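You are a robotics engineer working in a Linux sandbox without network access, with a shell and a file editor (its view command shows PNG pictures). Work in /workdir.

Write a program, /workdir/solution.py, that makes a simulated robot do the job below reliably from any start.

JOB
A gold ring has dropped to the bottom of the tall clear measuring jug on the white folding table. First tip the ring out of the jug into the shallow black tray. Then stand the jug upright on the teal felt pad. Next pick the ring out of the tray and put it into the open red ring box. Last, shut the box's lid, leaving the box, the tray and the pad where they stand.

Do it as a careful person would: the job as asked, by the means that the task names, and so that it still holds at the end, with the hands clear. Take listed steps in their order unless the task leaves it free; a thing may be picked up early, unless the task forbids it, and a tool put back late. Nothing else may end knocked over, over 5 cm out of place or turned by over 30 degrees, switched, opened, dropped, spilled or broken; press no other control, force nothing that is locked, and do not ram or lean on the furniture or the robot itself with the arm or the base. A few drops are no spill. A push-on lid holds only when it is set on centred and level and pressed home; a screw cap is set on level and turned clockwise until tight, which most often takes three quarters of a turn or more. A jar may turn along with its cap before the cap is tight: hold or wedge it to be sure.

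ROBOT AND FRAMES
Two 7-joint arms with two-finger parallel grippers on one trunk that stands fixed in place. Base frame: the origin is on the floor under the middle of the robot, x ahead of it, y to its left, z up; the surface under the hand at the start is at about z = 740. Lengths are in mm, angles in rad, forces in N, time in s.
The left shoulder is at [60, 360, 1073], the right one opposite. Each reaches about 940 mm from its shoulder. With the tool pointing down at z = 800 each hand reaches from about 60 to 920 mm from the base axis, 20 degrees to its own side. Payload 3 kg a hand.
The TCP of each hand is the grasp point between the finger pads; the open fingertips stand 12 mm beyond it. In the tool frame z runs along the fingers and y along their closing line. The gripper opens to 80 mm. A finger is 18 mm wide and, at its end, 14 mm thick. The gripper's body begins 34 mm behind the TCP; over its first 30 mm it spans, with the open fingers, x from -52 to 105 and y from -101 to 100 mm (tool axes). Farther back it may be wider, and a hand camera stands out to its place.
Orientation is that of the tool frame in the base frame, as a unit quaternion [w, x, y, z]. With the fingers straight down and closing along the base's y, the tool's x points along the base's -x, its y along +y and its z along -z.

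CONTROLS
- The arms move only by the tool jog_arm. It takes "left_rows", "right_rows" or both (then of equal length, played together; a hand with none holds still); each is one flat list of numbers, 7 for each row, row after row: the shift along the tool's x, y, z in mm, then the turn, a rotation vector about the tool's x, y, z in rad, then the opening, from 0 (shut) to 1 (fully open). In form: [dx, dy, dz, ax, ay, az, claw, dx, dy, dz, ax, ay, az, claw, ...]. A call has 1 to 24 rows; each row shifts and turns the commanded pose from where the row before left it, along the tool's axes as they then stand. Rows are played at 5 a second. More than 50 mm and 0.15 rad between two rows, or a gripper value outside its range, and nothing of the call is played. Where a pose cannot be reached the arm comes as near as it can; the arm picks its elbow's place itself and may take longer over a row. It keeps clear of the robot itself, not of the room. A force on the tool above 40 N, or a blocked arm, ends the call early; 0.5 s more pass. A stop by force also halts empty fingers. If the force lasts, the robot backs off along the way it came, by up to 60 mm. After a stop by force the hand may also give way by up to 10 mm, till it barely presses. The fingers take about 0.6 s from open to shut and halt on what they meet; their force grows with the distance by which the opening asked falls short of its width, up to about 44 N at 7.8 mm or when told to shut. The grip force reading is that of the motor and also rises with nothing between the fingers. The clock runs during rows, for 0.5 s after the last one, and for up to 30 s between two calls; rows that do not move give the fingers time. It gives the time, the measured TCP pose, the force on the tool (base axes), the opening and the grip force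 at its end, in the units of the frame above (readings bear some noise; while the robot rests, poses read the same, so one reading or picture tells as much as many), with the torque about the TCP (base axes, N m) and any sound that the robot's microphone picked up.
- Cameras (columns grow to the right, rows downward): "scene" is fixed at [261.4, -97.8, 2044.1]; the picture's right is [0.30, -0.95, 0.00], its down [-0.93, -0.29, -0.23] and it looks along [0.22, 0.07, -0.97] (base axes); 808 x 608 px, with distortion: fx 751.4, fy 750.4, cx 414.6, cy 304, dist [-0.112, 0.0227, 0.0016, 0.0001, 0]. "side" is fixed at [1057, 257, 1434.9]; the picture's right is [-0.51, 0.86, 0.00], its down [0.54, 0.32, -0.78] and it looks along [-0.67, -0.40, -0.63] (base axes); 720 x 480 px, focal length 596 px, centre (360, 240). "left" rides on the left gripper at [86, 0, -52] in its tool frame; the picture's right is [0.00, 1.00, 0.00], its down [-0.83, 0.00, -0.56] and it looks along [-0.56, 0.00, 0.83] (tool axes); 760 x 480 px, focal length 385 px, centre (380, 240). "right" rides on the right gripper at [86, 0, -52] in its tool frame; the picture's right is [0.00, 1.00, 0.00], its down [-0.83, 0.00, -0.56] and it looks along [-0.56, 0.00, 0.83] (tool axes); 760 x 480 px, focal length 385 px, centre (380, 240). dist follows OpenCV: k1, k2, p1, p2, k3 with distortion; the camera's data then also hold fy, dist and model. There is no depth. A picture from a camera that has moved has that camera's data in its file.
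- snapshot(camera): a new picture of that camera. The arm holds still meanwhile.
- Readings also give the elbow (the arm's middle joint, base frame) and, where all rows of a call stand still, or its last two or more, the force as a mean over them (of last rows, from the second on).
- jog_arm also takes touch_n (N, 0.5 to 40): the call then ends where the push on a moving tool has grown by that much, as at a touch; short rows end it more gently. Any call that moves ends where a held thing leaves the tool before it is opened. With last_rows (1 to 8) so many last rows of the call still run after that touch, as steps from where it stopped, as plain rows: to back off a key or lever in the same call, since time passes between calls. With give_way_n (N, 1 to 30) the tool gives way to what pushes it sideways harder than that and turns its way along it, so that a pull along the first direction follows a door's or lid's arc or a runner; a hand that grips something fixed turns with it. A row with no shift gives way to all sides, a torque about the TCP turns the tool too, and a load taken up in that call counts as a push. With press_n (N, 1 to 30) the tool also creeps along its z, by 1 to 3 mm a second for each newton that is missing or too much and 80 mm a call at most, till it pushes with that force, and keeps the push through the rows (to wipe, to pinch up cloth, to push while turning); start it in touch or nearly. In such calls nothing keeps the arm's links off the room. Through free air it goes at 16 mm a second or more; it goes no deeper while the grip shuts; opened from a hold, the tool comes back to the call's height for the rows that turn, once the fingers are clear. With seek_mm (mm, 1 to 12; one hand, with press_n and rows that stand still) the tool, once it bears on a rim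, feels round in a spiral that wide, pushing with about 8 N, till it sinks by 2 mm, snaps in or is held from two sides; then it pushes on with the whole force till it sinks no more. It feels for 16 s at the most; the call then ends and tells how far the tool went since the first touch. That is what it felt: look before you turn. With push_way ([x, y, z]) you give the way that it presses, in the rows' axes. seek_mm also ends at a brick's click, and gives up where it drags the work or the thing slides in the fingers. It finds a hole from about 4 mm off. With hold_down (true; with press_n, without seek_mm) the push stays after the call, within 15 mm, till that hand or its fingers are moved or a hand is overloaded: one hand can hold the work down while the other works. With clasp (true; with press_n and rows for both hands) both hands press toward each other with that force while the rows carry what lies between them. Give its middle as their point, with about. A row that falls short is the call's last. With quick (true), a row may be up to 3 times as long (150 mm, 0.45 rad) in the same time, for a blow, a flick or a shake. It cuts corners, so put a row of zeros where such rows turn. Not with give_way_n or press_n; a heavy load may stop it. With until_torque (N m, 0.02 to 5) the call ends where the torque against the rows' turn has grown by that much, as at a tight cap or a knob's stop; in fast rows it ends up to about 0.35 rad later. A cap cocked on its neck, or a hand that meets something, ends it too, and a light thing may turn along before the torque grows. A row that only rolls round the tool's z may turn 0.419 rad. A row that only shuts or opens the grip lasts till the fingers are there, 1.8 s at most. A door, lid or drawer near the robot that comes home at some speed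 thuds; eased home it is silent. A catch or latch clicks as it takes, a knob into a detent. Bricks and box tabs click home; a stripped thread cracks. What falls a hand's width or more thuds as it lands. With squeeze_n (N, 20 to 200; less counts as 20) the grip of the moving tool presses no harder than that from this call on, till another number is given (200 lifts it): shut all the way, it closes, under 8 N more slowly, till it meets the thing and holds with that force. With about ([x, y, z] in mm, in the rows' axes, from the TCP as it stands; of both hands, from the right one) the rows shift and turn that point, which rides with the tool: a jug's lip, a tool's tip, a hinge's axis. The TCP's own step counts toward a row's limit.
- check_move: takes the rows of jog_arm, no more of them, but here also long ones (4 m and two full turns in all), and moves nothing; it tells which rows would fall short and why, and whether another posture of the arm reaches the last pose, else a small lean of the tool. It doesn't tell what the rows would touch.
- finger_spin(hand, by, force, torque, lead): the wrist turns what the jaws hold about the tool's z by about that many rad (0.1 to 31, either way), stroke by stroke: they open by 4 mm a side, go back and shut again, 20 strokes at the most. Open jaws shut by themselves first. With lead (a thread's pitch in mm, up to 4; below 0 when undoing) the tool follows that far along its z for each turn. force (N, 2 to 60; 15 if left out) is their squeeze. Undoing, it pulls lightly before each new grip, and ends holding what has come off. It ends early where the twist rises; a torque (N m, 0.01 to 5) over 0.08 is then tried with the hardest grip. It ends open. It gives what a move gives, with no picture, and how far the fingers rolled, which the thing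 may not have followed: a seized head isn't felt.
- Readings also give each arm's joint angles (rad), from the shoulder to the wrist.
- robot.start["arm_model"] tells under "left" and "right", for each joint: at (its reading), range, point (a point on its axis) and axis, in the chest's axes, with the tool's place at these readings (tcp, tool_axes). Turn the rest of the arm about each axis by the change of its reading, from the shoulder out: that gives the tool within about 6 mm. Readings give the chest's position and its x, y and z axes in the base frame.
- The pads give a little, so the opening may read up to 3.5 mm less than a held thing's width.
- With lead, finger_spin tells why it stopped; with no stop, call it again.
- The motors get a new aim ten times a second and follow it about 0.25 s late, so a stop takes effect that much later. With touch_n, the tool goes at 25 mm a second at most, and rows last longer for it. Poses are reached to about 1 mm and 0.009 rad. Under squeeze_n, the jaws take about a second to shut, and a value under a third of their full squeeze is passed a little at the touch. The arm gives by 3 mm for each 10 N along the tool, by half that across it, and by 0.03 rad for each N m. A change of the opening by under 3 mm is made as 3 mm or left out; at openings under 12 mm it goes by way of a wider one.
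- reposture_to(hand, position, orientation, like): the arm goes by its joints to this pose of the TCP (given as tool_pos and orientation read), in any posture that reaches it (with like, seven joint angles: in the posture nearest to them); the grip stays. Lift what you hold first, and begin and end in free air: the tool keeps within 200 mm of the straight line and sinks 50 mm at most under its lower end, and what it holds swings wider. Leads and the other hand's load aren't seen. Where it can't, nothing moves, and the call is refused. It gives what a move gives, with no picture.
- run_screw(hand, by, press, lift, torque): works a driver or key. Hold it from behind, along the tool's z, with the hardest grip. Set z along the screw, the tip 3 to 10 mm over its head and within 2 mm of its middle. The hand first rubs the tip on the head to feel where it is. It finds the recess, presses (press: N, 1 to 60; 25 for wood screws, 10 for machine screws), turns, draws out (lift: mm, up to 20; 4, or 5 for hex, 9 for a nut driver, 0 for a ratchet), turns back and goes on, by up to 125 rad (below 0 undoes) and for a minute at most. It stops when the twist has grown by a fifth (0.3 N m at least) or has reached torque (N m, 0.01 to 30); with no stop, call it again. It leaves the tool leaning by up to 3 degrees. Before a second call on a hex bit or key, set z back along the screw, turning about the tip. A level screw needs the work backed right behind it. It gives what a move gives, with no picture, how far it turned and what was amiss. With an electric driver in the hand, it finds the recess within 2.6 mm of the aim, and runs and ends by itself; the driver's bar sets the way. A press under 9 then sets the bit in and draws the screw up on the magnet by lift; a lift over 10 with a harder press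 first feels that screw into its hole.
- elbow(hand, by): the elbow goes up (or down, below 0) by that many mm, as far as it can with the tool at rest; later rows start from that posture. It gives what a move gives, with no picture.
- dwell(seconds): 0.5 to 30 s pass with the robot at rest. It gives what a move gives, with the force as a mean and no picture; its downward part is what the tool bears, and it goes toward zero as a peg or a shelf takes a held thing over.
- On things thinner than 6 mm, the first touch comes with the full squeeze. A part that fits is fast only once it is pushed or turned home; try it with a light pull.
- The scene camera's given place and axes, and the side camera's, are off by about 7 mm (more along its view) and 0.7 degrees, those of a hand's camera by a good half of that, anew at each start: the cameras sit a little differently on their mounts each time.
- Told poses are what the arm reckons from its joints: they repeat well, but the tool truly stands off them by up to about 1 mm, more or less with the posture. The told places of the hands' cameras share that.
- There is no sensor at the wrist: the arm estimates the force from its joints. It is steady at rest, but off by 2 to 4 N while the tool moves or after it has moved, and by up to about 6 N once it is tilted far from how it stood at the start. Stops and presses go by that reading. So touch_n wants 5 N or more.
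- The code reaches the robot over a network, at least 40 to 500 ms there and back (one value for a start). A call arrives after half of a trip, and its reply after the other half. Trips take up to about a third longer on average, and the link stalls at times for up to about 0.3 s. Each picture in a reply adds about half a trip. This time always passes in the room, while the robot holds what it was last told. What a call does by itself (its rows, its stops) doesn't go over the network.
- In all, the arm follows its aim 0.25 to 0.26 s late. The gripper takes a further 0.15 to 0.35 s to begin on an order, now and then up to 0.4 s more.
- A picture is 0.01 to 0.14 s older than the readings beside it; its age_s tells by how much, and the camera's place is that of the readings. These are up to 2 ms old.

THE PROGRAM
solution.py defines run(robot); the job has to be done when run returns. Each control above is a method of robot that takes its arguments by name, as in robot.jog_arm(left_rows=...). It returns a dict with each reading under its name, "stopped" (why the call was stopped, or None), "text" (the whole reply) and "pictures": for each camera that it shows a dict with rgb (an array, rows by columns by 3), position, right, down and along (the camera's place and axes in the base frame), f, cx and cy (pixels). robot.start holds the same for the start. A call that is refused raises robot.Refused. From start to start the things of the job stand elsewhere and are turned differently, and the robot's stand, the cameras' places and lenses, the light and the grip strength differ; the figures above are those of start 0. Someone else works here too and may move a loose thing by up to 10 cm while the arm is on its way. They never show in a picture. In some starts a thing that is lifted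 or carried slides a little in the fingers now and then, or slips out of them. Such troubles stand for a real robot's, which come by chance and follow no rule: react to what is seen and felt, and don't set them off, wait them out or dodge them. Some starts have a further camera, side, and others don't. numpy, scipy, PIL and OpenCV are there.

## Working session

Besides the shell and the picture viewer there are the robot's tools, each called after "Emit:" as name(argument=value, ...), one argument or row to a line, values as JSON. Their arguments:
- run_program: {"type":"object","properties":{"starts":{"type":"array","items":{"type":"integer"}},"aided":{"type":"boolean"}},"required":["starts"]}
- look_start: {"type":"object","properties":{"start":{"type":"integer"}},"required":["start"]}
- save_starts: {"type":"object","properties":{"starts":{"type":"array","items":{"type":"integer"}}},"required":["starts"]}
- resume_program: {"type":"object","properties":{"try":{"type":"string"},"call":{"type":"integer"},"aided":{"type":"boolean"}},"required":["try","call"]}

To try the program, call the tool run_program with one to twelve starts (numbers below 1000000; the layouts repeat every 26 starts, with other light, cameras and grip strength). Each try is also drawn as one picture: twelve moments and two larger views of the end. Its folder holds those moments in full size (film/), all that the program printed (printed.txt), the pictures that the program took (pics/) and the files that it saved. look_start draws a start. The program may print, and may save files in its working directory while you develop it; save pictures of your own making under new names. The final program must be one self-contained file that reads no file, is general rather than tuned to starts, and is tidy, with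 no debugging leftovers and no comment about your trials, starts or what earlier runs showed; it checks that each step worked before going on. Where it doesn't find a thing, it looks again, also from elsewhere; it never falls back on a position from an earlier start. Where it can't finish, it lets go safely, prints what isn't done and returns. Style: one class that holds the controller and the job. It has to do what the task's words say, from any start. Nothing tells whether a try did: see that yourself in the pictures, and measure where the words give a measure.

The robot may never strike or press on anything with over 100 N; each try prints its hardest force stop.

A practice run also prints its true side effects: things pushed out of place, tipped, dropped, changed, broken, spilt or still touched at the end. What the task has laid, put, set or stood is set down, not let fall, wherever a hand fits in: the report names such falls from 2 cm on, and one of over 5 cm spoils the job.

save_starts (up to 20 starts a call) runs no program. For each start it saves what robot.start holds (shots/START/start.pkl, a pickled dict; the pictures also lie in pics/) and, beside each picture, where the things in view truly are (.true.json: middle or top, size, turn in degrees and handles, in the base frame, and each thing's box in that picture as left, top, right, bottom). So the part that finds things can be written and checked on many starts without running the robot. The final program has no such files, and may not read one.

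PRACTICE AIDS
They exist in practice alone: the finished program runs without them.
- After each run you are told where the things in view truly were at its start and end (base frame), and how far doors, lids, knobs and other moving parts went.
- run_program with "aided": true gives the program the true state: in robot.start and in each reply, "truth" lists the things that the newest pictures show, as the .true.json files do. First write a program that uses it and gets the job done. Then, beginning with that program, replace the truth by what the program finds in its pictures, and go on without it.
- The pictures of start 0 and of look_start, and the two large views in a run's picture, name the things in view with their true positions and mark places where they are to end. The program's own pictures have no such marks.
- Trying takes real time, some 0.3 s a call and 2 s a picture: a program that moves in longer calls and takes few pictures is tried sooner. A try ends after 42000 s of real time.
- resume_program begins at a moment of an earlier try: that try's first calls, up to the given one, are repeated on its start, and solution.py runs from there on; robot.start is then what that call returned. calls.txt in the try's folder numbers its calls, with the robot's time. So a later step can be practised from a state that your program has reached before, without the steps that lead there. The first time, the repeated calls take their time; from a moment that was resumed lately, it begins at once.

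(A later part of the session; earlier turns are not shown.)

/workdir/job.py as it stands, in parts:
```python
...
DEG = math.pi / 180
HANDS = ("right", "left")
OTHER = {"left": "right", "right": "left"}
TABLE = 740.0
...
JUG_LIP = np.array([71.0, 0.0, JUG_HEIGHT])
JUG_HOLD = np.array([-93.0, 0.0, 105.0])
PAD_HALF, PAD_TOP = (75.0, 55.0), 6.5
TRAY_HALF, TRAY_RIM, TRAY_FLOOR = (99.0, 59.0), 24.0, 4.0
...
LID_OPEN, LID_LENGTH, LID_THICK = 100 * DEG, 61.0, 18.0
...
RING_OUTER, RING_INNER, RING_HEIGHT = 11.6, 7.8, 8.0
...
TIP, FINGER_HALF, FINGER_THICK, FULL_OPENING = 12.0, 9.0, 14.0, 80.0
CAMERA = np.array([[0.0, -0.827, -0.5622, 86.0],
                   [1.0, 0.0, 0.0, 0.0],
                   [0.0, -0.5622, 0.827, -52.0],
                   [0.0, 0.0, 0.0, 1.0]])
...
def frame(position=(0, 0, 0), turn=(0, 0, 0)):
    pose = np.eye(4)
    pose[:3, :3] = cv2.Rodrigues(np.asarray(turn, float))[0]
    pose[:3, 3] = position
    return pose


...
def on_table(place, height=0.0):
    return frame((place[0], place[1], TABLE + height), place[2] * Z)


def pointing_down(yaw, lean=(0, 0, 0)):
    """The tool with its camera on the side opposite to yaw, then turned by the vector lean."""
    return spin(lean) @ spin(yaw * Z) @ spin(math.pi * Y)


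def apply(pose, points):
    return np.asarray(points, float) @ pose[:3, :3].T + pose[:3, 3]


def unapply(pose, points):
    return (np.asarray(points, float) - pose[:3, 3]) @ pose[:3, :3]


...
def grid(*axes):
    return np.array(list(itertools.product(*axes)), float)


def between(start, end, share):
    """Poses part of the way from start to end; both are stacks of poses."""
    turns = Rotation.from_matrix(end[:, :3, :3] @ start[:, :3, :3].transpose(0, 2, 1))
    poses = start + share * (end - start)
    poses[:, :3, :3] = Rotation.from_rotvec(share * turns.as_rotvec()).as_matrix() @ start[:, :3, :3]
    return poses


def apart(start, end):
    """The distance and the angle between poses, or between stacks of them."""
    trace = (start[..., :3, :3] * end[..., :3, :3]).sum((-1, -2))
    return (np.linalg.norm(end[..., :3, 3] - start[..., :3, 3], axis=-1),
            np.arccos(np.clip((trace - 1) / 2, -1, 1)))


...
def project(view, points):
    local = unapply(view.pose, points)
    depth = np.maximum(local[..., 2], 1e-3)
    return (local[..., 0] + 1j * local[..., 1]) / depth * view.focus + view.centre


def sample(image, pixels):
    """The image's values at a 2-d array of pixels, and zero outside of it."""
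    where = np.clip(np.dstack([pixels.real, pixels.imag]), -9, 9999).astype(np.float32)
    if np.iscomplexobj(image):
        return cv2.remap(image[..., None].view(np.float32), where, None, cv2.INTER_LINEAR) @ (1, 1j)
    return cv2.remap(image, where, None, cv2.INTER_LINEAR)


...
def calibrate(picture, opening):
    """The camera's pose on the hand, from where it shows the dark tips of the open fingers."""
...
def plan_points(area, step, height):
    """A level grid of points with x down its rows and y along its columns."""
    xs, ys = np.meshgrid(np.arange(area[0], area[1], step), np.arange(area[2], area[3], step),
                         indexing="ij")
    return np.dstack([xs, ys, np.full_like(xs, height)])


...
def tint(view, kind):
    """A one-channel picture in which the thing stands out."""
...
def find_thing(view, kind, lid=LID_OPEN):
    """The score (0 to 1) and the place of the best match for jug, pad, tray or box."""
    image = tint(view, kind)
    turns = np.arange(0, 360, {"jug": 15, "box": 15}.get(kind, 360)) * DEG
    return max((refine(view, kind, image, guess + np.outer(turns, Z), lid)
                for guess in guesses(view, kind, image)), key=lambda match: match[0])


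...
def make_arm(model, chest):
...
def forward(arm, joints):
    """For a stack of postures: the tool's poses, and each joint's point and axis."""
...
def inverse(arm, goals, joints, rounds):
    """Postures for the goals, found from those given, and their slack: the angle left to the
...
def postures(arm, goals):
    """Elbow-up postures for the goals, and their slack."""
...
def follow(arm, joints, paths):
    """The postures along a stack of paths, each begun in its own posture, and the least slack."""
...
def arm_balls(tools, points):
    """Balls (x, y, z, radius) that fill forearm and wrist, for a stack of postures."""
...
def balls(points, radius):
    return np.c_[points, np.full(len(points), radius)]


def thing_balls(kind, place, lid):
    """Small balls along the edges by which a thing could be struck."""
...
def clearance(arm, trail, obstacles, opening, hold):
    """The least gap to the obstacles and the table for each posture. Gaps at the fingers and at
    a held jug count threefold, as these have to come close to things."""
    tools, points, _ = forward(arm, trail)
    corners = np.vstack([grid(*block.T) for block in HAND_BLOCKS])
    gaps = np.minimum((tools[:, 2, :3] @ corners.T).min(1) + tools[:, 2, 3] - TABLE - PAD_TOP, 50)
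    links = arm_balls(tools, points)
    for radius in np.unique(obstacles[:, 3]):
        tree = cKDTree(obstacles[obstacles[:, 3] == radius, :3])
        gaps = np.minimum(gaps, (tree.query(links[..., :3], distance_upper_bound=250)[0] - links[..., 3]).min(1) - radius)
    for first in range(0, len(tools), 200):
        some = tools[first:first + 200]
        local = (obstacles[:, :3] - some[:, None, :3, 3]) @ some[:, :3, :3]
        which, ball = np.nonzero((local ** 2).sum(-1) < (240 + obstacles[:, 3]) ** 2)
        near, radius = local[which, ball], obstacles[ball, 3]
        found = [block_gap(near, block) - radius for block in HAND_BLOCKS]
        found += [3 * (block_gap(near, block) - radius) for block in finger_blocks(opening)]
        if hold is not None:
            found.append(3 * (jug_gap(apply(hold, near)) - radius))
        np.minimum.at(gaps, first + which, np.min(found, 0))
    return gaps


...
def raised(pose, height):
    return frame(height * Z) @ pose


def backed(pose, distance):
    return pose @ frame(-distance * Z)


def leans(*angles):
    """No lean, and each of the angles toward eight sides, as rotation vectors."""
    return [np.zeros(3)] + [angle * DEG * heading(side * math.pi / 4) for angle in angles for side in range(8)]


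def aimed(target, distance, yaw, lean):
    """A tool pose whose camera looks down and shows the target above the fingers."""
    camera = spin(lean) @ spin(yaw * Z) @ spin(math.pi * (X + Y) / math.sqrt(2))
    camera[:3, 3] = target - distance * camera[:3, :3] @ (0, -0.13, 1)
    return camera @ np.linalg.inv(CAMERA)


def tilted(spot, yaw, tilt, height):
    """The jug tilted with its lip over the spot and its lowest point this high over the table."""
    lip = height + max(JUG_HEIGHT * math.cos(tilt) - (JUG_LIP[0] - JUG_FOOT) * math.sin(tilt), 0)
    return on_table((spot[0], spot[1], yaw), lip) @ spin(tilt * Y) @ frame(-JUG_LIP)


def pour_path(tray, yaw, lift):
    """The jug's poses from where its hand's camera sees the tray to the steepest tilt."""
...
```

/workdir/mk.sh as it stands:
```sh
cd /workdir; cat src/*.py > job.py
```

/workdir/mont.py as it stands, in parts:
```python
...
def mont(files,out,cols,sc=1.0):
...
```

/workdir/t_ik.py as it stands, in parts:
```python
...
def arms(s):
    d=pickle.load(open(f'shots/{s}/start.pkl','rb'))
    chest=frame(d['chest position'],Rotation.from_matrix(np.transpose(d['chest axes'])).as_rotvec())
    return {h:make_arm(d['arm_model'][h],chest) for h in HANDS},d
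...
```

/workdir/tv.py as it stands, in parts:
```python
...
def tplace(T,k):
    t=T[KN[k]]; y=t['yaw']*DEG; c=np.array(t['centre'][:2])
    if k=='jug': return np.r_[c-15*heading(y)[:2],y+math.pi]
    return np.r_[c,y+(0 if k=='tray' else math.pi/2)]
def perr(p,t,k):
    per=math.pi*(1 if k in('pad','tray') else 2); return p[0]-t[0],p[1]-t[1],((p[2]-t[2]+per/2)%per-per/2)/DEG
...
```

```bash
cd /workdir; cat > src/c_vision2.py <<'E'


def find_rings(view, area, floor):
    """The middles of ring-sized gold patches on a level floor, the most golden first."""
    plan = plan_points(area, 0.7, TABLE + floor + RING_HEIGHT / 2 + 1)
    pixels = project(view, plan)
    gold = sample(cv2.GaussianBlur(tint(view, "ring"), (0, 0), 0.7) * view.free, pixels)
    nearby = cv2.dilate(gold, np.ones((31, 31)))
    patches = ((gold > 0.06) & (gold > 0.4 * nearby)).astype(np.uint8)
    count, labels = cv2.connectedComponents(cv2.morphologyEx(patches, cv2.MORPH_CLOSE, np.ones((5, 5))))
    found = []
    for label in range(1, count):
        patch = labels == label
        middle, radius = cv2.minEnclosingCircle(plan[patch][:, :2].astype(np.float32))
        if 0.7 * RING_OUTER < radius < 1.6 * RING_OUTER and patch.sum() > 120:
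            found.append((gold[patch].mean(), np.r_[middle, TABLE + floor + RING_HEIGHT / 2]))
    return [middle for _, middle in sorted(found, key=lambda item: -item[0])]


def find_clutter(views):
    return np.empty((0, 3))
E
cat > src/f_job.py <<'E'


# --------------------------------------------------------------------------------------- job

PARKING = {"left": (380, 560, 1150), "right": (380, -560, 1150)}
SURVEY = {"left": [(400, 130, 1220, 15), (550, 130, 1220, 15), (470, 10, 1220, 15)],
          "right": [(400, -230, 1220, 15), (550, -230, 1220, 15), (480, -110, 1220, 15),
                    (550, -50, 1290, 34), (620, -130, 1240, 34), (560, -200, 1300, 34)]}
SEARCH_SPOTS = [(x, y) for x in (560, 760, 360) for y in (100, -150, -400)]
GOOD_MATCH = {"jug": 0.5, "pad": 0.5, "tray": 0.6, "box": 0.55}


class RingJob:
    """Drives the two arms through the job. Each step returns whether it saw that it worked."""

    def __init__(self, robot):
        self.robot = robot
        self.state = dict(robot.start)
        turn = Rotation.from_matrix(np.transpose(self.state["chest axes"])).as_rotvec()
        chest = frame(self.state["chest position"], turn)
        self.arms = {hand: make_arm(self.state["arm_model"][hand], chest) for hand in HANDS}
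        self.asked = {hand: FULL_OPENING for hand in HANDS}
        self.mounts = {hand: calibrate(self.state["pictures"][hand], self.width(hand)) for hand in HANDS}
        self.places = {}
        self.lid = LID_OPEN
        self.clutter = None
        self.load = None

    # ------------------------------------------------------------------------- readings, moves

    def call(self, control, **arguments):
        reply = getattr(self.robot, control)(**arguments)
        self.state.update(reply)
        return reply

    def tool(self, hand):
        w, x, y, z = self.state[hand + "_orientation"]
        return frame(self.state[hand + "_tool_pos"], Rotation.from_quat([x, y, z, w]).as_rotvec())

    def joints(self, hand):
        return np.array(self.state[hand + "_joint angles"])

    def width(self, hand):
        return self.state[hand + "_grip_width"]

    def rows(self, hand, path, step, turn):
        rows, here = [], self.tool(hand)
        for goal in path:
            distance, angle = apart(here, goal)
            count = max(math.ceil(distance / step), math.ceil(angle / turn), 1)
            start = here
            for index in range(1, count + 1):
                there = between(start[None], goal[None], index / count)[0]
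                change = np.linalg.inv(here) @ there
                rows.append([*change[:3, 3].tolist(), *Rotation.from_matrix(change[:3, :3]).as_rotvec().tolist(),
                             self.asked[hand] / FULL_OPENING])
                here = there
        return rows

    def move(self, hand, path, step=30.0, turn=0.12, **options):
        """Take the tool along straight lines through the poses; tell whether it got to the last."""
        rows = self.rows(hand, path, step, turn)
        for first in range(0, len(rows), 24):
            if self.call("jog_arm", **{hand + "_rows": sum(rows[first:first + 24], [])}, **options)["stopped"]:
                return False
        return apart(self.tool(hand), path[-1])[0] < 6

    def creep(self, hand, goal, force=9.0):
        """Move slowly till the goal or a touch; tell whether the goal was reached."""
        for _ in range(3):
            before = self.tool(hand)
            if self.move(hand, [goal], step=4, turn=0.03, touch_n=force):
                return True
            if apart(before, self.tool(hand))[0] < 4:
                break
        return False

    def grip(self, hand, opening):
        self.asked[hand] = float(opening)
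        self.call("jog_arm", **{hand + "_rows": [0.0] * 6 + [self.asked[hand] / FULL_OPENING]})
        return self.width(hand)

    def view(self, hand):
        self.call("dwell", seconds=0.5)
        picture = self.call("snapshot", camera=hand)["pictures"][hand]
        return make_view(picture, self.tool(hand), self.width(hand), self.mounts[hand])

    # -------------------------------------------------------------------------------- planning

    def obstacles(self, hand):
        """Balls for the clutter, the things that stand, and the other arm as it will wait."""
        other = OTHER[hand]
        arm = self.arms[other]
        if self.load and self.load.hand == other:
            joints = self.joints(other)[None]
        else:
            joints = postures(arm, frame(PARKING[other])[None] @ pointing_down(0))[0]
        tools, points, _ = forward(arm, joints)
        parts = [arm_balls(tools, points)[0], balls(apply(tools[0], grid([0, 50], [-60, 0, 60], [-50])), 65)]
        if self.clutter is not None:
            parts.append(balls(self.clutter, 10))
        if self.load and self.load.hand == other and self.load.kind == "jug":
            parts.append(balls(apply(tools[0] @ np.linalg.inv(self.load.hold), [(0, 0, 45), (0, 0, 90)]), 65))
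        for kind, place in self.places.items():
            if kind != "pad" and not (self.load and self.load.kind == kind):
                parts.append(thing_balls(kind, place, self.lid))
        return np.vstack(parts)

    def rank(self, hand, paths, costs, opening, hold=None, ignore=None, from_here=False):
        """The paths that the arm can follow clear of things, as plans, the best first."""
        arm, paths = self.arms[hand], np.array(paths)
        if from_here:
            start = np.tile(self.tool(hand), (len(paths), 1, 1, 1))
            trail, slack = follow(arm, np.tile(self.joints(hand), (len(paths), 1)), np.hstack([start, paths]))
            trail = trail[:, 1:]
        else:
            joints, first = postures(arm, paths[:, 0])
            trail, slack = follow(arm, joints, paths)
            slack = np.minimum(slack, first)
        usable = np.flatnonzero(slack > 0.02)
        if not len(usable):
            return []
        ignored = self.places.pop(ignore, None)
        obstacles = self.obstacles(hand)
        if ignored is not None:
            self.places[ignore] = ignored
        gaps = clearance(arm, trail[usable].reshape(-1, 7), obstacles, opening,
                         None if hold is None else np.array(hold)).reshape(len(usable), -1).min(1)
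        plans = [SimpleNamespace(hand=hand, index=index, path=list(paths[index]), joints=trail[index, 0], gap=gap,
                                 score=min(gap, 35) + 2 * min(gap, 12) + min(60 * slack[index], 20) - costs[index])
                 for index, gap in zip(usable, gaps) if gap > 0]
        return sorted(plans, key=lambda plan: -plan.score)

    def best(self, plans, purpose):
        if not plans:
            raise RuntimeError(f"there is no clear way to {purpose}")
        return max(plans, key=lambda plan: plan.score)

    def reachable(self, plans, purpose):
        """The best of some plans from the present pose that the robot itself finds in reach."""
        for plan in plans[:12]:
            rows = self.rows(plan.hand, plan.path, 400, 0.8)[:24]
            if "short" not in self.robot.check_move(**{plan.hand + "_rows": sum(rows, [])})["text"]:
                return plan
        return self.best(plans, purpose)

    def travel(self, hand, goal, joints):
        """Go up, across by the joints and down to the goal, no higher than is needed."""
        if not (self.load and self.load.hand == OTHER[hand]):
            self.park(OTHER[hand])
        self.cross(hand, goal, joints)

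    def cross(self, hand, goal, joints):
        arm, ends = self.arms[hand], np.array([self.tool(hand), goal])
        known = np.array([self.joints(hand), joints])
        inward = (arm.points[0] - ends[:, :3, 3]) * (1, 1, 0)
        inward /= np.linalg.norm(inward, axis=1, keepdims=True)
        obstacles, ways = self.obstacles(hand), []
        levels = (1120,) if self.clutter is None else (0, 860, 920, 990, 1060, 1130)
        for level, slant in itertools.product(levels, (0, 0.5, 1)):
            rise = np.maximum(level - ends[:, 2, 3], 0)
            tops = ends.copy()
            tops[:, :3, 3] += rise[:, None] * (Z + slant * inward)
            high, slack = inverse(arm, tops, known, 12)
            trail = np.vstack([np.linspace(known[0], high[0], 6)[1:], np.linspace(high[0], high[1], 24),
                               np.linspace(high[1], known[1], 6)[:-1]])
            gap = clearance(arm, trail, obstacles, self.width(hand), None).min()
            ways.append((min(gap, 30) - 0.01 * rise.sum() * (1 + slant) - 100 * (slack.min() < 0), tops, high))
        _, tops, high = max(ways, key=lambda way: way[0])
        if apart(tops[0], ends[0])[0] > 3:
            self.move(hand, [tops[0]])
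        self.reposture(hand, tops[1], high[1], 2)
        if apart(self.tool(hand), goal)[0] > 5:
            self.move(hand, [goal])

    def reposture(self, hand, goal, joints, splits):
        x, y, z, w = Rotation.from_matrix(goal[:3, :3]).as_quat().tolist()
        try:
            self.call("reposture_to", hand=hand, position=goal[:3, 3].tolist(), orientation=[w, x, y, z],
                      like=joints.tolist())
        except self.robot.Refused:
            if not splits:
                raise
            halfway = (self.joints(hand) + joints) / 2
            self.reposture(hand, forward(self.arms[hand], halfway[None])[0][0], halfway, splits - 1)
            self.reposture(hand, goal, joints, splits - 1)

    def park(self, hand):
        goal = frame(PARKING[hand]) @ pointing_down(0)
        if apart(self.tool(hand), goal)[0] > 20:
            self.cross(hand, goal, postures(self.arms[hand], goal[None])[0][0])

    # --------------------------------------------------------------------------------- looking

    def free_hands(self):
        return [hand for hand in HANDS if not (self.load and self.load.hand == hand)]

    def look(self, target, distance, earlier=()):
        """A view down at the target by a free hand, from somewhere other than the earlier views."""
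        options = [(yaw * DEG, lean) for yaw in range(0, 360, 30) for lean in leans(14, 28)]
        poses = np.array([aimed(target, distance, yaw, lean) for yaw, lean in options])
        costs = np.array([60 * np.linalg.norm(lean) for _, lean in options])
        for view in earlier:
            shift, angle = apart(poses @ CAMERA, view.pose)
            costs += 0.4 * np.maximum(120 - shift, 0) + 10 * np.maximum(1 - angle, 0)
        plans = []
        for hand in self.free_hands():
            for plan in self.rank(hand, poses[:, None], costs, self.width(hand)):
                plan.score -= 2 * np.abs(plan.joints - self.joints(hand)).sum()
                plans.append(plan)
        plan = self.best(plans, "look at the table")
        self.travel(plan.hand, plan.path[0], plan.joints)
        return self.view(plan.hand)

    def sight(self, kind, view):
        """Note the thing's place if the view shows it well."""
        score, place = find_thing(view, kind, self.lid)
        if score > GOOD_MATCH[kind]:
            self.places[kind] = place
        return score > GOOD_MATCH[kind]

    def find(self, kind):
        """Look for a thing where it was last seen, then from other sides and all over the table."""
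        height, distance = {"jug": (90, 340), "box": (40, 300)}.get(kind, (0, 380))
        views = []
        for spot in ([self.places[kind][:2]] * 3 if kind in self.places else []) + SEARCH_SPOTS:
            try:
                views.append(self.look(np.r_[spot, TABLE + height], distance + 60 * bool(views), views[-2:]))
            except RuntimeError:
                continue
            if self.sight(kind, views[-1]):
                return views[-1]
        raise RuntimeError(f"the {kind} can't be found")

    def survey(self):
        views = []
        for hand, stations in SURVEY.items():
            for *position, tilt in stations:
                pose = aimed(np.array(position, float), 0, 0, -tilt * DEG * Y)
                self.travel(hand, pose, postures(self.arms[hand], pose[None])[0][0])
                views.append(self.view(hand))
        for kind in GOOD_MATCH:
            score, place = max((find_thing(view, kind) for view in views[:7]), key=lambda match: match[0])
            if score > GOOD_MATCH[kind]:
                self.places[kind] = place
        self.clutter = find_clutter(views)
        for kind in GOOD_MATCH:
            if kind not in self.places:
                self.find(kind)
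        return True

    # ------------------------------------------------------------------------------------- jug

    def holding(self):
        """Whether the load is still between the fingers; forget it if not."""
        if self.load and self.width(self.load.hand) < self.load.least:
            self.load = None
        return self.load is not None

    def pours(self, start):
        """Paths of the jug from a pose to the tray and back to a safe tilt, with their costs."""
        tray = self.places["tray"]
        paths, costs = [], []
        for yaw, lift in itertools.product(np.arange(0, 360, 15) * DEG, (45, 125)):
            pour = pour_path(tray, yaw, lift)
            paths.append([raised(start, max(TABLE + lift - start[2, 3], 0)), *pour, pour[1], pour[0]])
            costs.append(12 * math.sin(yaw - tray[2]) ** 2 + 0.1 * lift + 2 * apart(start, pour[0])[1])
        return np.array(paths), costs

    def set_downs(self, start):
        """Paths of the jug from a pose to its stand on the pad, with their costs."""
        pad = self.places["pad"]
        paths, costs = [], []
        for yaw, lift in itertools.product(np.arange(0, 360, 15) * DEG, (45, 125)):
            stand = on_table((pad[0], pad[1], yaw), PAD_TOP)
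            near = tilted(apply(stand, JUG_LIP), yaw, 25 * DEG, lift + 10)
            paths.append([raised(start, max(TABLE + lift - start[2, 3], 0)), near, raised(stand, 25), stand])
            costs.append(0.1 * lift + 5 * apart(start, stand)[1])
        return np.array(paths), costs

    def take_jug(self, errands):
        """Take the jug by its handle, with a hand and a hold that suit the errand."""
        self.find("jug")
        jug = on_table(self.places["jug"])
        paths, costs = errands(jug)
        plans = []
        for hand, side, lean in itertools.product(HANDS, (0, math.pi), (45, 30, 58)):
            hold = frame(JUG_HOLD) @ pointing_down(side, -lean * DEG * Y)
            approach = np.tile([backed(jug @ hold, 70), jug @ hold], (len(paths), 1, 1, 1))
            extra = 0.3 * abs(lean - 45)
            for plan in self.rank(hand, np.hstack([approach, paths @ hold]), np.add(costs, extra),
                                  HANDLE_WIDTH, hold, ignore="jug")[:1]:
                plan.hold = hold
                plans.append(plan)
        plan = self.best(plans, "take the jug")
        hand, (before, grasp) = plan.hand, plan.path[:2]
        self.grip(hand, 66)
        self.travel(hand, before, plan.joints)
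        if self.creep(hand, grasp) and abs(self.grip(hand, 0) - HANDLE_WIDTH) < 4:
            self.load = SimpleNamespace(hand=hand, kind="jug", hold=plan.hold, least=HANDLE_WIDTH - 6)
            return True
        self.release(hand, 66)
        return False

    def release(self, hand, opening):
        self.grip(hand, opening)
        self.load = None
        self.move(hand, [backed(self.tool(hand), 70)], step=18)

    def carry(self, errands, purpose):
        """The best plan for the held jug, from where it is now."""
        hand, hold = self.load.hand, self.load.hold
        paths, costs = errands(self.tool(hand) @ np.linalg.inv(hold))
        return self.reachable(self.rank(hand, paths @ hold, costs, HANDLE_WIDTH, hold, from_here=True), purpose)

    def stayed(self, kind, view):
        """Whether the thing stands where it was thought to; its place is brought up to date."""
        before = self.places[kind]
        if not self.sight(kind, view):
            self.find(kind)
        turned = math.sin(self.places[kind][2] - before[2])
        return np.linalg.norm((self.places[kind] - before)[:2]) < 10 and abs(turned) < 0.1

    def empty_jug(self):
        if not self.holding() and not self.take_jug(self.pours):
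            return False
        hand = self.load.hand
        path = self.carry(self.pours, "tip the jug over the tray").path
        if not (self.move(hand, path[:2], step=22, turn=0.08) and self.holding()):
            return False
        if not self.stayed("tray", self.view(hand)):
            return False
        if self.move(hand, path[2:4], step=14, turn=0.08):
            self.move(hand, path[4:7], step=5, turn=0.03, touch_n=14)
        self.move(hand, path[7:], step=22, turn=0.1)
        return self.holding() and self.ring_in_tray(self.view(hand)) is not None

    def stand_jug(self):
        if not self.holding() and not self.take_jug(self.set_downs):
            return False
        hand = self.load.hand
        path = self.carry(self.set_downs, "bring the jug to the pad").path
        if not (self.move(hand, path[:2], step=22, turn=0.08) and self.holding()):
            return False
        if not self.stayed("pad", self.view(hand)):
            return False
        self.move(hand, path[2:3], step=15, turn=0.08)
        self.creep(hand, raised(path[3], -8), force=5)
        self.places["jug"] = np.r_[self.places["pad"][:2], math.atan2(*(path[3] @ np.linalg.inv(self.load.hold))[1::-1, 0])]
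        self.release(hand, 60)
        self.sight("pad", self.find("jug"))
        return np.linalg.norm((self.places["jug"] - self.places["pad"])[:2]) < 20

    # ------------------------------------------------------------------------------------ ring

    def ring_in_tray(self, view):
        tray = self.places["tray"]
        for ring in find_rings(view, np.repeat(tray[:2], 2) + (-120, 120, -120, 120), TRAY_FLOOR):
            if (np.abs(unapply(on_table(tray), ring)[:2]) < TRAY_HALF).all():
                return ring
        return None

    def box_ring(self):
        self.ring_in_tray(self.find("tray"))
        return True

    def run(self):
        steps = [(self.survey, "find the things"),
                 (self.empty_jug, "tip the ring into the tray"),
                 (self.stand_jug, "stand the jug on the pad"),
                 (self.box_ring, "put the ring into the box")]
        for step, name in steps:
            if not any(step() for _ in range(4)):
                print("Not done:", name)
                return


def run(robot):
    RingJob(robot).run()
E
sed -i 's/found.append(3 \* (jug_gap(apply(hold, near)) - radius))/found.append(3 * (jug_gap(apply(hold, near)) - radius))/' src/d_arm.py
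cat > wrap.py <<'E'
"""dev wrapper: logs truth + decisions to log.txt, saves views"""
import sys,pickle,time,traceback,numpy as np
sys.path.insert(0,'/workdir')
import job,tv
from job import *
NAMES={'measuring jug':'jug','parts tray':'tray','felt sleeve':'pad','ring':'ring','ring box':'box','ring box lid':'lid'}
def launch(robot,body=None,save=True):
    f=open('log.txt','w'); T={}; prev={}; S=dict(n=0,v=0,t=0)
    def lp(*a): print(*a,file=f,flush=True)
    r1=lambda a,n=0:np.round(np.asarray(a,float),n).tolist() if n else np.round(np.asarray(a,float)).astype(int).tolist()
    def note(r):
        out=[]
        for t in r.get('truth') or []:
            n=t['name']; T[n]=t; v=np.r_[t['centre'],t.get('yaw',t.get('now')) or 0,t.get('tilt') or 0]
            if n in prev and np.abs(v-prev[n]).max()>1.5: out.append(f"{NAMES.get(n,n)}{r1(v)}"); prev[n]=v
            prev.setdefault(n,v)
        return out
    note(robot.start)
    class P:
        start=robot.start; Refused=robot.Refused
        def __getattr__(s,name):
            def g(**kw):
                S['n']+=1
                try: r=getattr(robot,name)(**kw)
                except robot.Refused as e: lp(S['n'],name,'REFUSED',str(e)[:200]); raise
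                h=kw.get('hand') or kw.get('camera') or next((k[:-5] for k in kw if k.endswith('_rows')),None)
                out=note(r); st=r.get('stopped'); S['t']=r.get('clock',S['t'])
                if name=='check_move':
                    if 'short' in r['text']: lp(S['n'],'check:',r['text'][:150])
                elif name in('jog_arm','reposture_to'):
                    lp(S['n'],f"{S['t']:.0f}s",name[:3],h[0],r1(r[h+'_tool_pos'],1),'w',r[h+'_grip_width'],'Fz',r[h+'_wrist_force'][2],*out,*(['STOP',st[:90]] if st else []),*(['HEARD',r['heard']] if r.get('heard') else []),*(['SHORT'] if 'short' in r['text'] else []))
                elif out: lp(S['n'],name,*out)
                return r
            return g
    mv=job.make_view
    def make_view(pic,tool,w,mount):
        v=mv(pic,tool,w,mount); v.n=S['v']; S['v']+=1
        if save: pickle.dump(dict(pic={k:pic[k] for k in('rgb','f','cx','cy')},tool=tool,w=w,mount=mount,truth=dict(T)),open(f'v{v.n:02d}.pkl','wb'))
        return v
    job.make_view=make_view
    def spy(mod,name,fmt):
        o=getattr(mod,name)
        def g(*a,**k):
            r=o(*a,**k); s=fmt(r,*a,**k)
            if s: lp('  ',s)
            return r
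        setattr(mod,name,g)
    def ft(r,v,k,*a):
        if v.n<11 and not S.get('surveyed'): return
        e=r1(tv.perr(r[1],tv.tplace(T,k),k),1) if tv.KN[k] in T else r1(r[1],1)
        return f'v{v.n} {k} {r[0]:.2f} err {e}'
    spy(job,'find_thing',ft)
    spy(job,'find_rings',lambda r,v,*a:f"v{v.n} rings {[r1(x-(T['ring']['centre'] if 'ring' in T else 0),1) for x in r[:3]]}")
    spy(RingJob,'best',lambda r,s,p,w:None if w.startswith('look') else f'plan {w}: {r.hand} #{r.index} gap {r.gap:.0f} score {r.score:.0f} q {r1(r.joints,1)}')
    spy(RingJob,'reachable',lambda r,s,p,w:f'plan {w}: {r.hand} #{r.index} gap {r.gap:.0f} score {r.score:.0f}')
    for n in('survey','empty_jug','stand_jug','box_ring','shut_lid','take_jug','take_ring'):
        if hasattr(RingJob,n): spy(RingJob,n,lambda r,s,*a,n=n:S.update(surveyed=1) or f'== {n} {r} t={S["t"]:.0f} cpu={time.process_time():.0f}')
    J=RingJob(P()); J.lp=lp; J.T=T
    try: (body or RingJob.run)(J)
    except BaseException: lp(traceback.format_exc()); raise
E
cat > solution.py <<'E'
import sys; sys.path.insert(0,'/workdir')
import wrap
def run(robot): wrap.launch(robot)
E
sh mk.sh; python3 -c "import wrap"
```

```text
(no output)
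```

Emit:
run_program(
  starts=[1,16],
  aided=true,
)

```text
start 1: the program ran to its end; ended at 180 s after 102 calls; force stops 0; side effects: jug tipped; jug is still touched; picture: runs/011_start1/film.png
truly, at the start (base frame, mm): measuring jug middle [680.0, 115.0, 800.0], turned -90.0 degrees; parts tray middle [583.0, -333.0, 752.0], turned -43.0 degrees; felt sleeve middle [545.0, 100.0, 743.0], turned -90.0 degrees; ring middle [677.0, 130.0, 748.0], turned -90.0 degrees; ring box middle [762.0, -54.0, 754.0], turned 156.0 degrees; ring box lid middle [744.0, -96.0, 798.0], turned to 100.0 degrees (shut 0.0, open 100.0)
truly, at the end (base frame, mm): measuring jug middle [482.0, -233.0, 872.0], turned 134.0 degrees; parts tray middle [583.0, -333.0, 752.0], turned -43.0 degrees; felt sleeve middle [545.0, 100.0, 743.0], turned -90.0 degrees; ring middle [590.0, -310.0, 747.0], turned -81.0 degrees; ring box middle [762.0, -54.0, 754.0], turned 156.0 degrees; ring box lid middle [744.0, -96.0, 798.0], turned to 100.0 degrees (shut 0.0, open 100.0); suede bag middle [956.0, -141.0, 879.0], turned -150.0 degrees; round bag middle [930.0, -286.0, 829.0], turned -80.0 degrees; foundation bottle cap middle [950.0, 5.0, 828.0], turned -90.0 degrees; polishing cloth middle [805.0, -413.0, 741.0], its own corners [[733.0, -214.0, 741.0], [750.0, -610.0, 742.0], [868.0, -611.0, 741.0], [851.0, -214.0, 741.0]], 100% lying open
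truly, parts that move: ring box lid turns from 0 (shut) to 100 (open) degrees: 100 at the start, 100 to 100 on the way, 100 at the end; powder compact lid turns from 0 (shut) to 115 (open) degrees: -0 at the start, -0 to -0 on the way, -0 at the end
Not done: tip the ring into the tray

start 16: the program ran to its end; ended at 159 s after 144 calls; force stops 0; side effects: jug tipped; jug is still touched; picture: runs/011_start16/film.png
truly, at the start (base frame, mm): measuring jug middle [430.0, 115.0, 800.0], turned -90.0 degrees; parts tray middle [314.0, -87.0, 752.0], turned 160.0 degrees; felt sleeve middle [286.0, 127.0, 743.0], turned 12.0 degrees; ring middle [427.0, 130.0, 748.0], turned -90.0 degrees; ring box middle [703.0, 79.0, 754.0], turned 88.0 degrees; ring box lid middle [658.0, 80.0, 798.0], turned to 100.0 degrees (shut 0.0, open 100.0); suede bag middle [706.0, -141.0, 879.0], turned -150.0 degrees; open wax tin middle [620.0, 165.0, 747.0], turned -90.0 degrees; foundation bottle cap middle [700.0, 5.0, 828.0], turned -90.0 degrees; wax sponge middle [720.0, 175.0, 753.0]; round bag middle [680.0, -286.0, 829.0], turned -80.0 degrees; foundation bottle middle [700.0, 5.0, 787.0], turned -90.0 degrees; perfume bottle cap middle [820.0, -12.0, 827.0], turned -80.0 degrees; perfume bottle middle [820.0, -12.0, 785.0], turned -80.0 degrees
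truly, at the end (base frame, mm): measuring jug middle [205.0, -57.0, 857.0], turned 163.0 degrees; parts tray middle [314.0, -87.0, 752.0], turned 160.0 degrees; felt sleeve middle [286.0, 127.0, 743.0], turned 12.0 degrees; ring middle [173.0, -58.0, 791.0], turned 98.0 degrees; ring box middle [703.0, 79.0, 754.0], turned 88.0 degrees; ring box lid middle [658.0, 80.0, 798.0], turned to 100.0 degrees (shut 0.0, open 100.0); suede bag middle [706.0, -141.0, 879.0], turned -150.0 degrees; foundation bottle cap middle [700.0, 5.0, 828.0], turned -90.0 degrees; foundation bottle middle [700.0, 5.0, 787.0], turned -90.0 degrees; polishing cloth middle [555.0, -413.0, 741.0], its own corners [[483.0, -213.0, 741.0], [500.0, -610.0, 742.0], [618.0, -611.0, 741.0], [601.0, -214.0, 741.0]], 100% lying open
truly, parts that move: ring box lid turns from 0 (shut) to 100 (open) degrees: 100 at the start, 100 to 100 on the way, 100 at the end; powder compact lid turns from 0 (shut) to 115 (open) degrees: -0 at the start, -0 to -0 on the way, -0 at the end
Not done: tip the ring into the tray
```

```bash
cd /workdir; sed -n '12,48p' runs/011_start1/log.txt | cut -c1-210; echo; sed -n '13,40p' runs/011_start16/log.txt | cut -c1-210
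```

```text
26 36s rep r [705.0, -128.9, 1188.1] w 80.1 Fz 0.0
29 39s rep r [645.4, -199.0, 1248.5] w 80.1 Fz -1.6
   == survey True t=40 cpu=9
32 52s rep r [680.0, 43.4, 1079.0] w 80.1 Fz -0.6
   v11 jug 0.70 err [-1.6, 2.4, 0.0]
   plan take the jug: right #36 gap 38 score 62 q [0.1, 0.7, 0.3, 1.7, 0.9, 0.7, 1.2]
35 56s jog r [679.9, 43.5, 1079.0] w 66.0 Fz -0.4
36 58s rep r [678.5, -9.9, 894.6] w 66.0 Fz -0.2
37 62s jog r [678.1, 39.4, 844.5] w 66.0 Fz 1.1
38 64s jog r [678.1, 39.3, 844.7] w 21.8 Fz 1.4
   == take_jug True t=64 cpu=10
   plan tip the jug over the tray: right #34 gap 37 score 59
40 70s jog r [646.8, -91.8, 932.1] w 21.8 Fz -4.0 jug[601, -70, 860, -7, 35] ring[592, -74, 790, 15, 35]
41 74s jog r [623.2, -190.8, 964.1] w 21.8 Fz -3.1 jug[617, -209, 878, 74, 48] ring[637, -207, 808, 83, 48]
   v12 tray 0.36 err [-155.4, 258.6, -45.6]
44 80s rep l [319.9, -100.4, 1129.9] w 80.1 Fz 1.1 ring[636, -208, 808, 80, 48]
45 82s jog l [401.8, -243.9, 964.8] w 80.1 Fz 1.7 ring[635, -207, 807, 78, 48]
   v13 tray 0.74 err [1.2, 0.8, 0.0]
48 87s jog r [595.2, -293.7, 931.4] w 21.8 Fz -1.1 jug[607, -250, 855, -79, 91] ring[625, -202, 804, -35, 96]
49 92s jog r [571.1, -378.7, 899.2] w 22.0 Fz -1.1 jug[591, -303, 859, -104, 123] ring[590, -310, 747, -81, 175]
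50 95s jog r [621.9, -193.1, 963.0] w 21.8 Fz -2.3 jug[616, -216, 877, 74, 45]
   v14 rings []
   == empty_jug False t=96 cpu=11
   plan tip the jug over the tray: right #42 gap 48 score 72
54 101s jog r [473.4, -221.6, 963.7] w 21.8 Fz -2.1 jug[486, -236, 875, 134, 49]
   v15 tray 0.38 err [-48.2, 360.6, -47.5]
57 104s jog l [387.3, -218.2, 995.2] w 80.1 Fz 0.1 SHORT
58 110s rep l [498.8, -14.6, 1130.3] w 80.1 Fz 2.5
59 112s jog l [630.5, -127.1, 957.1] w 80.1 Fz 1.2
   v16 tray 0.47 err [3.0, -6.8, -1.7]
62 115s jog l [630.6, -126.5, 989.6] w 80.1 Fz 1.3
63 117s rep l [634.1, -164.6, 1057.1] w 80.1 Fz -0.1
   v17 tray 0.77 err [-1.0, -0.4, 0.1]
66 121s jog r [548.2, -295.7, 932.1] w 21.8 Fz -2.4 jug[515, -264, 854, -30, 91]
67 126s jog r [611.2, -359.5, 899.7] w 21.8 Fz -1.4 jug[554, -303, 859, -44, 124]
68 130s jog r [474.6, -221.9, 962.7] w 21.8 Fz -3.2 jug[487, -235, 874, 134, 49]
   v18 rings []

29 36s rep r [645.3, -199.3, 1248.9] w 80.0 Fz 0.3
32 47s rep r [605.5, 22.0, 1028.9] w 80.0 Fz 1.5
   v11 pad 0.39 err [-3.8, 0.2, -0.1]
35 51s rep r [509.8, -235.2, 1089.2] w 80.0 Fz 0.3
   v12 pad 0.51 err [-3.0, 2.4, -0.6]
38 56s rep r [560.3, 8.9, 1029.2] w 80.0 Fz 0.6
   v13 tray 0.33 err [31.6, 209.4, 31.1]
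41 61s rep r [646.0, -199.8, 1088.5] w 80.0 Fz 0.1
   v14 tray 0.45 err [239.6, -222.6, -65.9]
44 66s rep r [646.1, -350.2, 1088.5] w 80.0 Fz -2.6
   v15 tray 0.44 err [246.8, -413.6, -71.6]
47 71s rep r [661.0, 100.7, 1088.4] w 80.0 Fz -0.5
   v16 tray 0.33 err [399.0, -53.0, 50.1]
50 75s rep r [709.9, -64.3, 1088.3] w 80.0 Fz -0.2
   v17 tray 0.27 err [250.2, -215.2, -63.2]
53 78s rep r [760.0, -302.2, 1088.9] w 80.0 Fz -1.3
   v18 tray 0.29 err [573.0, -233.4, -63.1]
56 83s rep r [379.6, -560.1, 1149.9] w 80.0 Fz -1.1
57 85s rep l [446.7, 149.4, 1088.7] w 80.0 Fz -3.2
   v19 tray 0.63 err [-0.4, -3.2, -0.6]
   == survey True t=87 cpu=14
60 89s rep l [503.3, 173.1, 1079.0] w 80.0 Fz -1.0
   v20 jug 0.56 err [-0.8, -1.2, 2.5]
   plan take the jug: left #0 gap 43 score 68 q [-1.3, -1.0, 2.0, 1.8, 0.3, 1.5, -1.0]
63 93s jog l [503.3, 173.1, 1078.9] w 66.0 Fz -1.1
64 97s rep l [434.9, -13.4, 894.7] w 66.0 Fz 1.2
65 101s jog l [433.0, 35.3, 844.8] w 66.0 Fz 1.6
66 103s jog l [433.1, 35.3, 844.9] w 21.8 Fz 1.5 jug[431, 115, 800, -88, 0] ring[428, 130, 748, -88, 0]
```

```bash
cd /workdir; cat > pv.py <<'E'
import sys,pickle,cv2; from mont import mont
def load(f):
    from job import make_view
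    d=pickle.load(open(f,'rb')); v=make_view(d['pic'],d['tool'],d['w'],d['mount']); v.truth=d['truth']; v.raw=d['pic']['rgb']; v.tool=d['tool']; return v
if __name__=='__main__':
    ims=[]
    for a in sys.argv[3:]:
        r,ns=a.split(':')
        for n in ns.split(','):
            im=pickle.load(open(f'runs/{r.replace("_","_start")}/v{int(n):02d}.pkl','rb'))['pic']['rgb'][...,::-1].copy(); cv2.putText(im,f'{r}:{n}',(3,20),0,0.7,(0,255,255),2); ims.append(im)
    mont(ims,'v/a.png',int(sys.argv[1]),float(sys.argv[2]))
E
python3 pv.py 3 0.66 011_1:12,14,18,3,7,9 011_16:2,5,11,19,20,10
```

```text
(no output)
```

View /workdir/v/a.png

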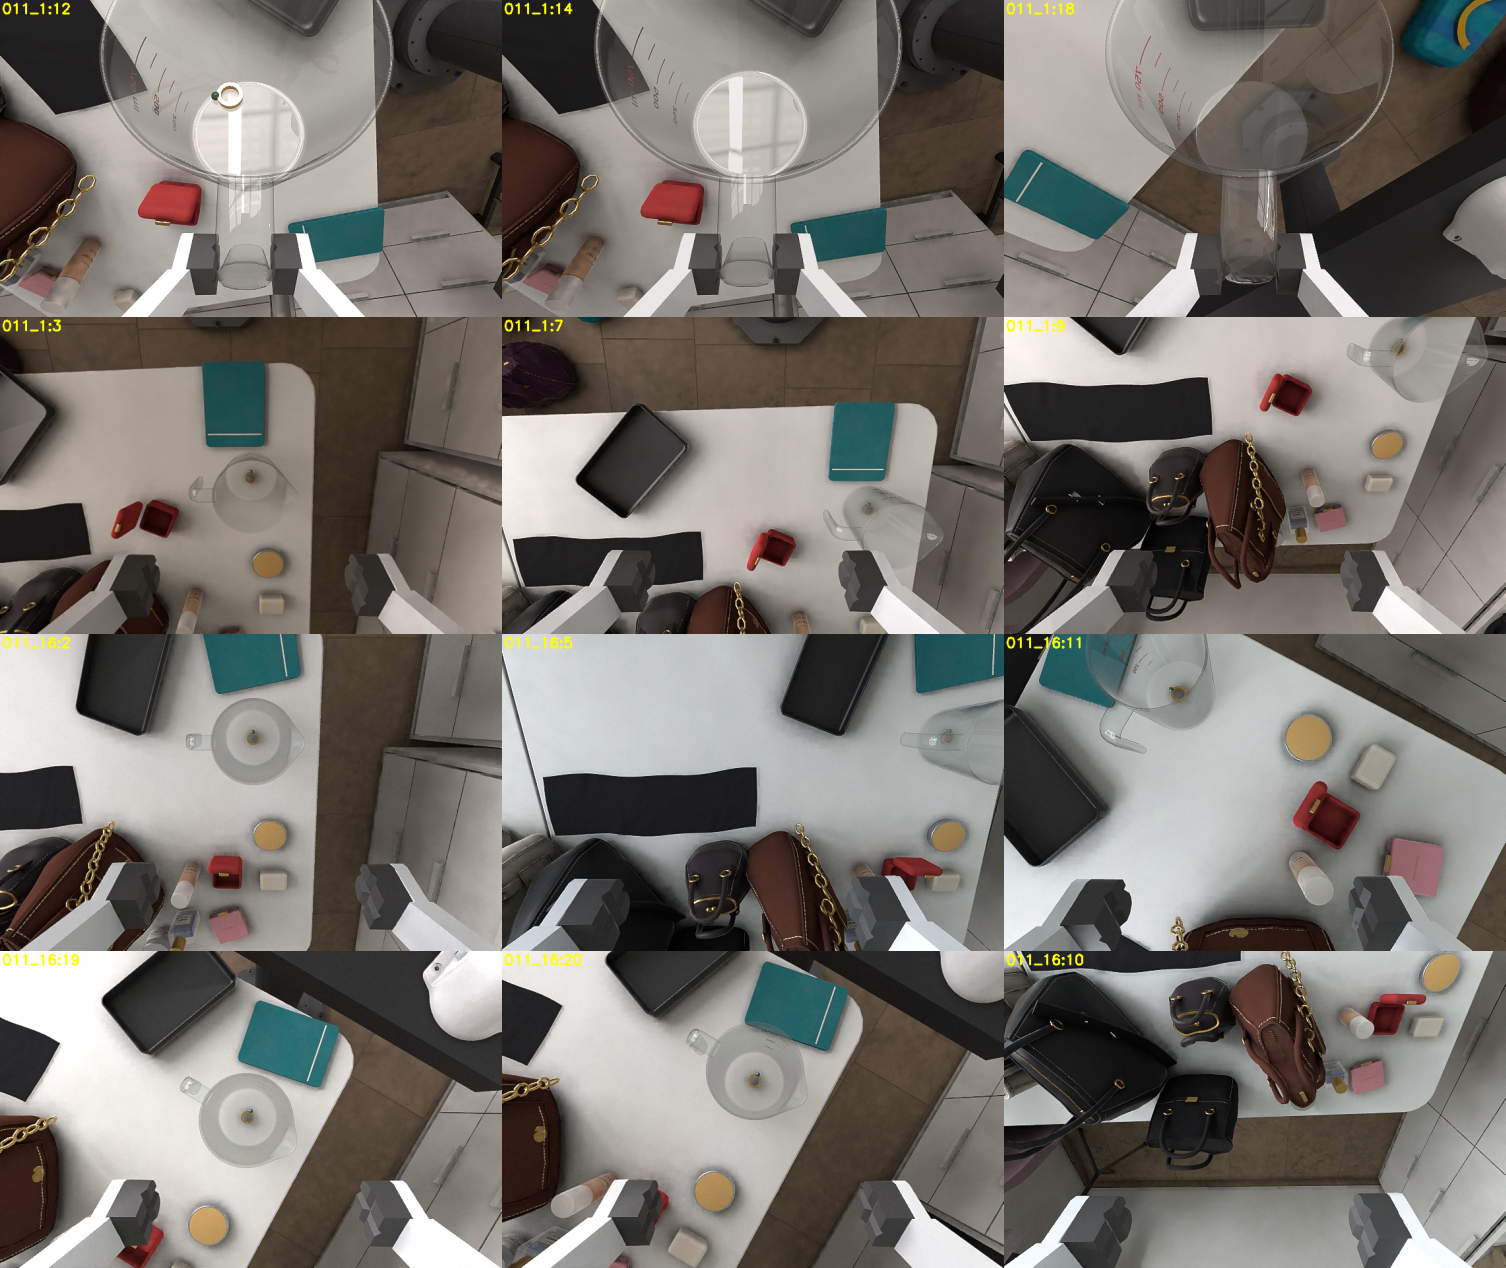

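```bash
cd /workdir; sed -n '41,70p' runs/011_start16/log.txt | cut -c1-230
```

```text
   == take_jug True t=103 cpu=15
   plan tip the jug over the tray: left #46 gap 46 score 67
68 109s jog l [205.8, -35.3, 951.4] w 21.8 Fz -2.1 jug[240, -27, 867, -175, 39] ring[243, -35, 795, -178, 39]
69 110s jog l [162.8, -49.3, 963.7] w 21.8 Fz -2.3 jug[187, -57, 876, 164, 45] ring[181, -70, 805, 160, 45]
   v21 tray 0.25 err [-146.4, 164.4, -68.1]
72 115s rep r [392.5, -136.0, 1028.5] w 80.0 Fz 0.1
   v22 tray 0.66 err [0.8, 0.6, -0.2]
75 118s jog l [216.1, -64.7, 948.3] w 21.8 Fz -1.7 jug[204, -63, 857, 162, 69] ring[172, -64, 791, 98, 69] SHORT
76 119s jog l [216.0, -64.5, 947.9] w 21.8 Fz -2.0 SHORT
   v23 rings [[32.4, 53.6, -42.0], [39.1, 80.2, -42.0]]
   == empty_jug False t=120 cpu=16
79 check: left hand would fall short: row 3, 4, 5, 6, 7, 8 (row 3: the arm would meet the other arm; short by 15.0 mm and 0.105 rad; another posture of the arm 
80 check: left hand would fall short: row 3, 4, 5, 6, 7, 8 (row 3: the arm would meet the other arm; short by 15.0 mm and 0.105 rad; another posture of the arm 
81 check: left hand would fall short: row 3, 4, 5, 6, 7, 8 (row 3: the arm would meet the other arm; short by 15.0 mm and 0.105 rad; another posture of the arm 
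82 check: left hand would fall short: row 3, 4, 5, 6, 7, 8 (row 3: the arm would meet the other arm; short by 15.0 mm and 0.105 rad; another posture of the arm 
83 check: left hand would fall short: row 4, 5, 6, 7, 8, 9 (row 4: the arm would meet the other arm; short by 16.0 mm and 0.122 rad; another posture of the arm 
84 check: left hand would fall short: row 3, 4, 5, 6, 7, 8 (row 3: the arm would meet the other arm; short by 20.0 mm and 0.087 rad; another posture of the arm 
85 check: left hand would fall short: row 3, 4, 5, 6, 7, 8 (row 3: the arm would meet the other arm; short by 21.0 mm and 0.087 rad; another posture of the arm 
86 check: left hand would fall short: row 3, 4, 5, 6, 7, 8 (row 3: the arm would meet the other arm; short by 20.0 mm and 0.087 rad; another posture of the arm 
87 check: left hand would fall short: row 4, 5, 6, 7, 8, 9, 10 (row 4: the arm would meet the other arm; short by 24.0 mm and 0.175 rad; another posture of the 
88 check: left hand would fall short: row 3, 4, 5, 6, 7, 8 (row 3: the arm would meet the other arm; short by 21.0 mm and 0.087 rad; another posture of the arm 
89 check: left hand would fall short: row 4, 5, 6, 7, 8, 9, 10 (row 4: the arm would meet the other arm; short by 30.0 mm and 0.227 rad; another posture of the 
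90 check: left hand would fall short: row 2, 3, 4, 5, 6, 7, 8, 9, 10, 11 (row 2: the arm would meet the other arm; short by 50.0 mm and 0.471 rad; another postu
   plan tip the jug over the tray: left #46 gap 47 score 74 q [0.0, 0.1, 1.1, 2.3, 0.3, 1.1, -2.4]
   plan tip the jug over the tray: left #46 gap 47 score 74
91 125s jog l [164.3, -45.8, 964.1] w 21.8 Fz -3.1 jug[189, -53, 876, 164, 45] ring[186, -61, 803, 116, 45]
   v24 tray 0.24 err [-145.8, 165.8, -68.1]
94 128s rep r [393.6, -132.3, 1028.2] w 80.0 Fz 0.2
   v25 tray 0.66 err [0.8, 0.6, -0.2]
97 131s jog l [218.2, -60.7, 948.3] w 21.8 Fz -3.0 jug[205, -59, 857, 162, 69] ring[173, -60, 791, 98, 69] SHORT
```

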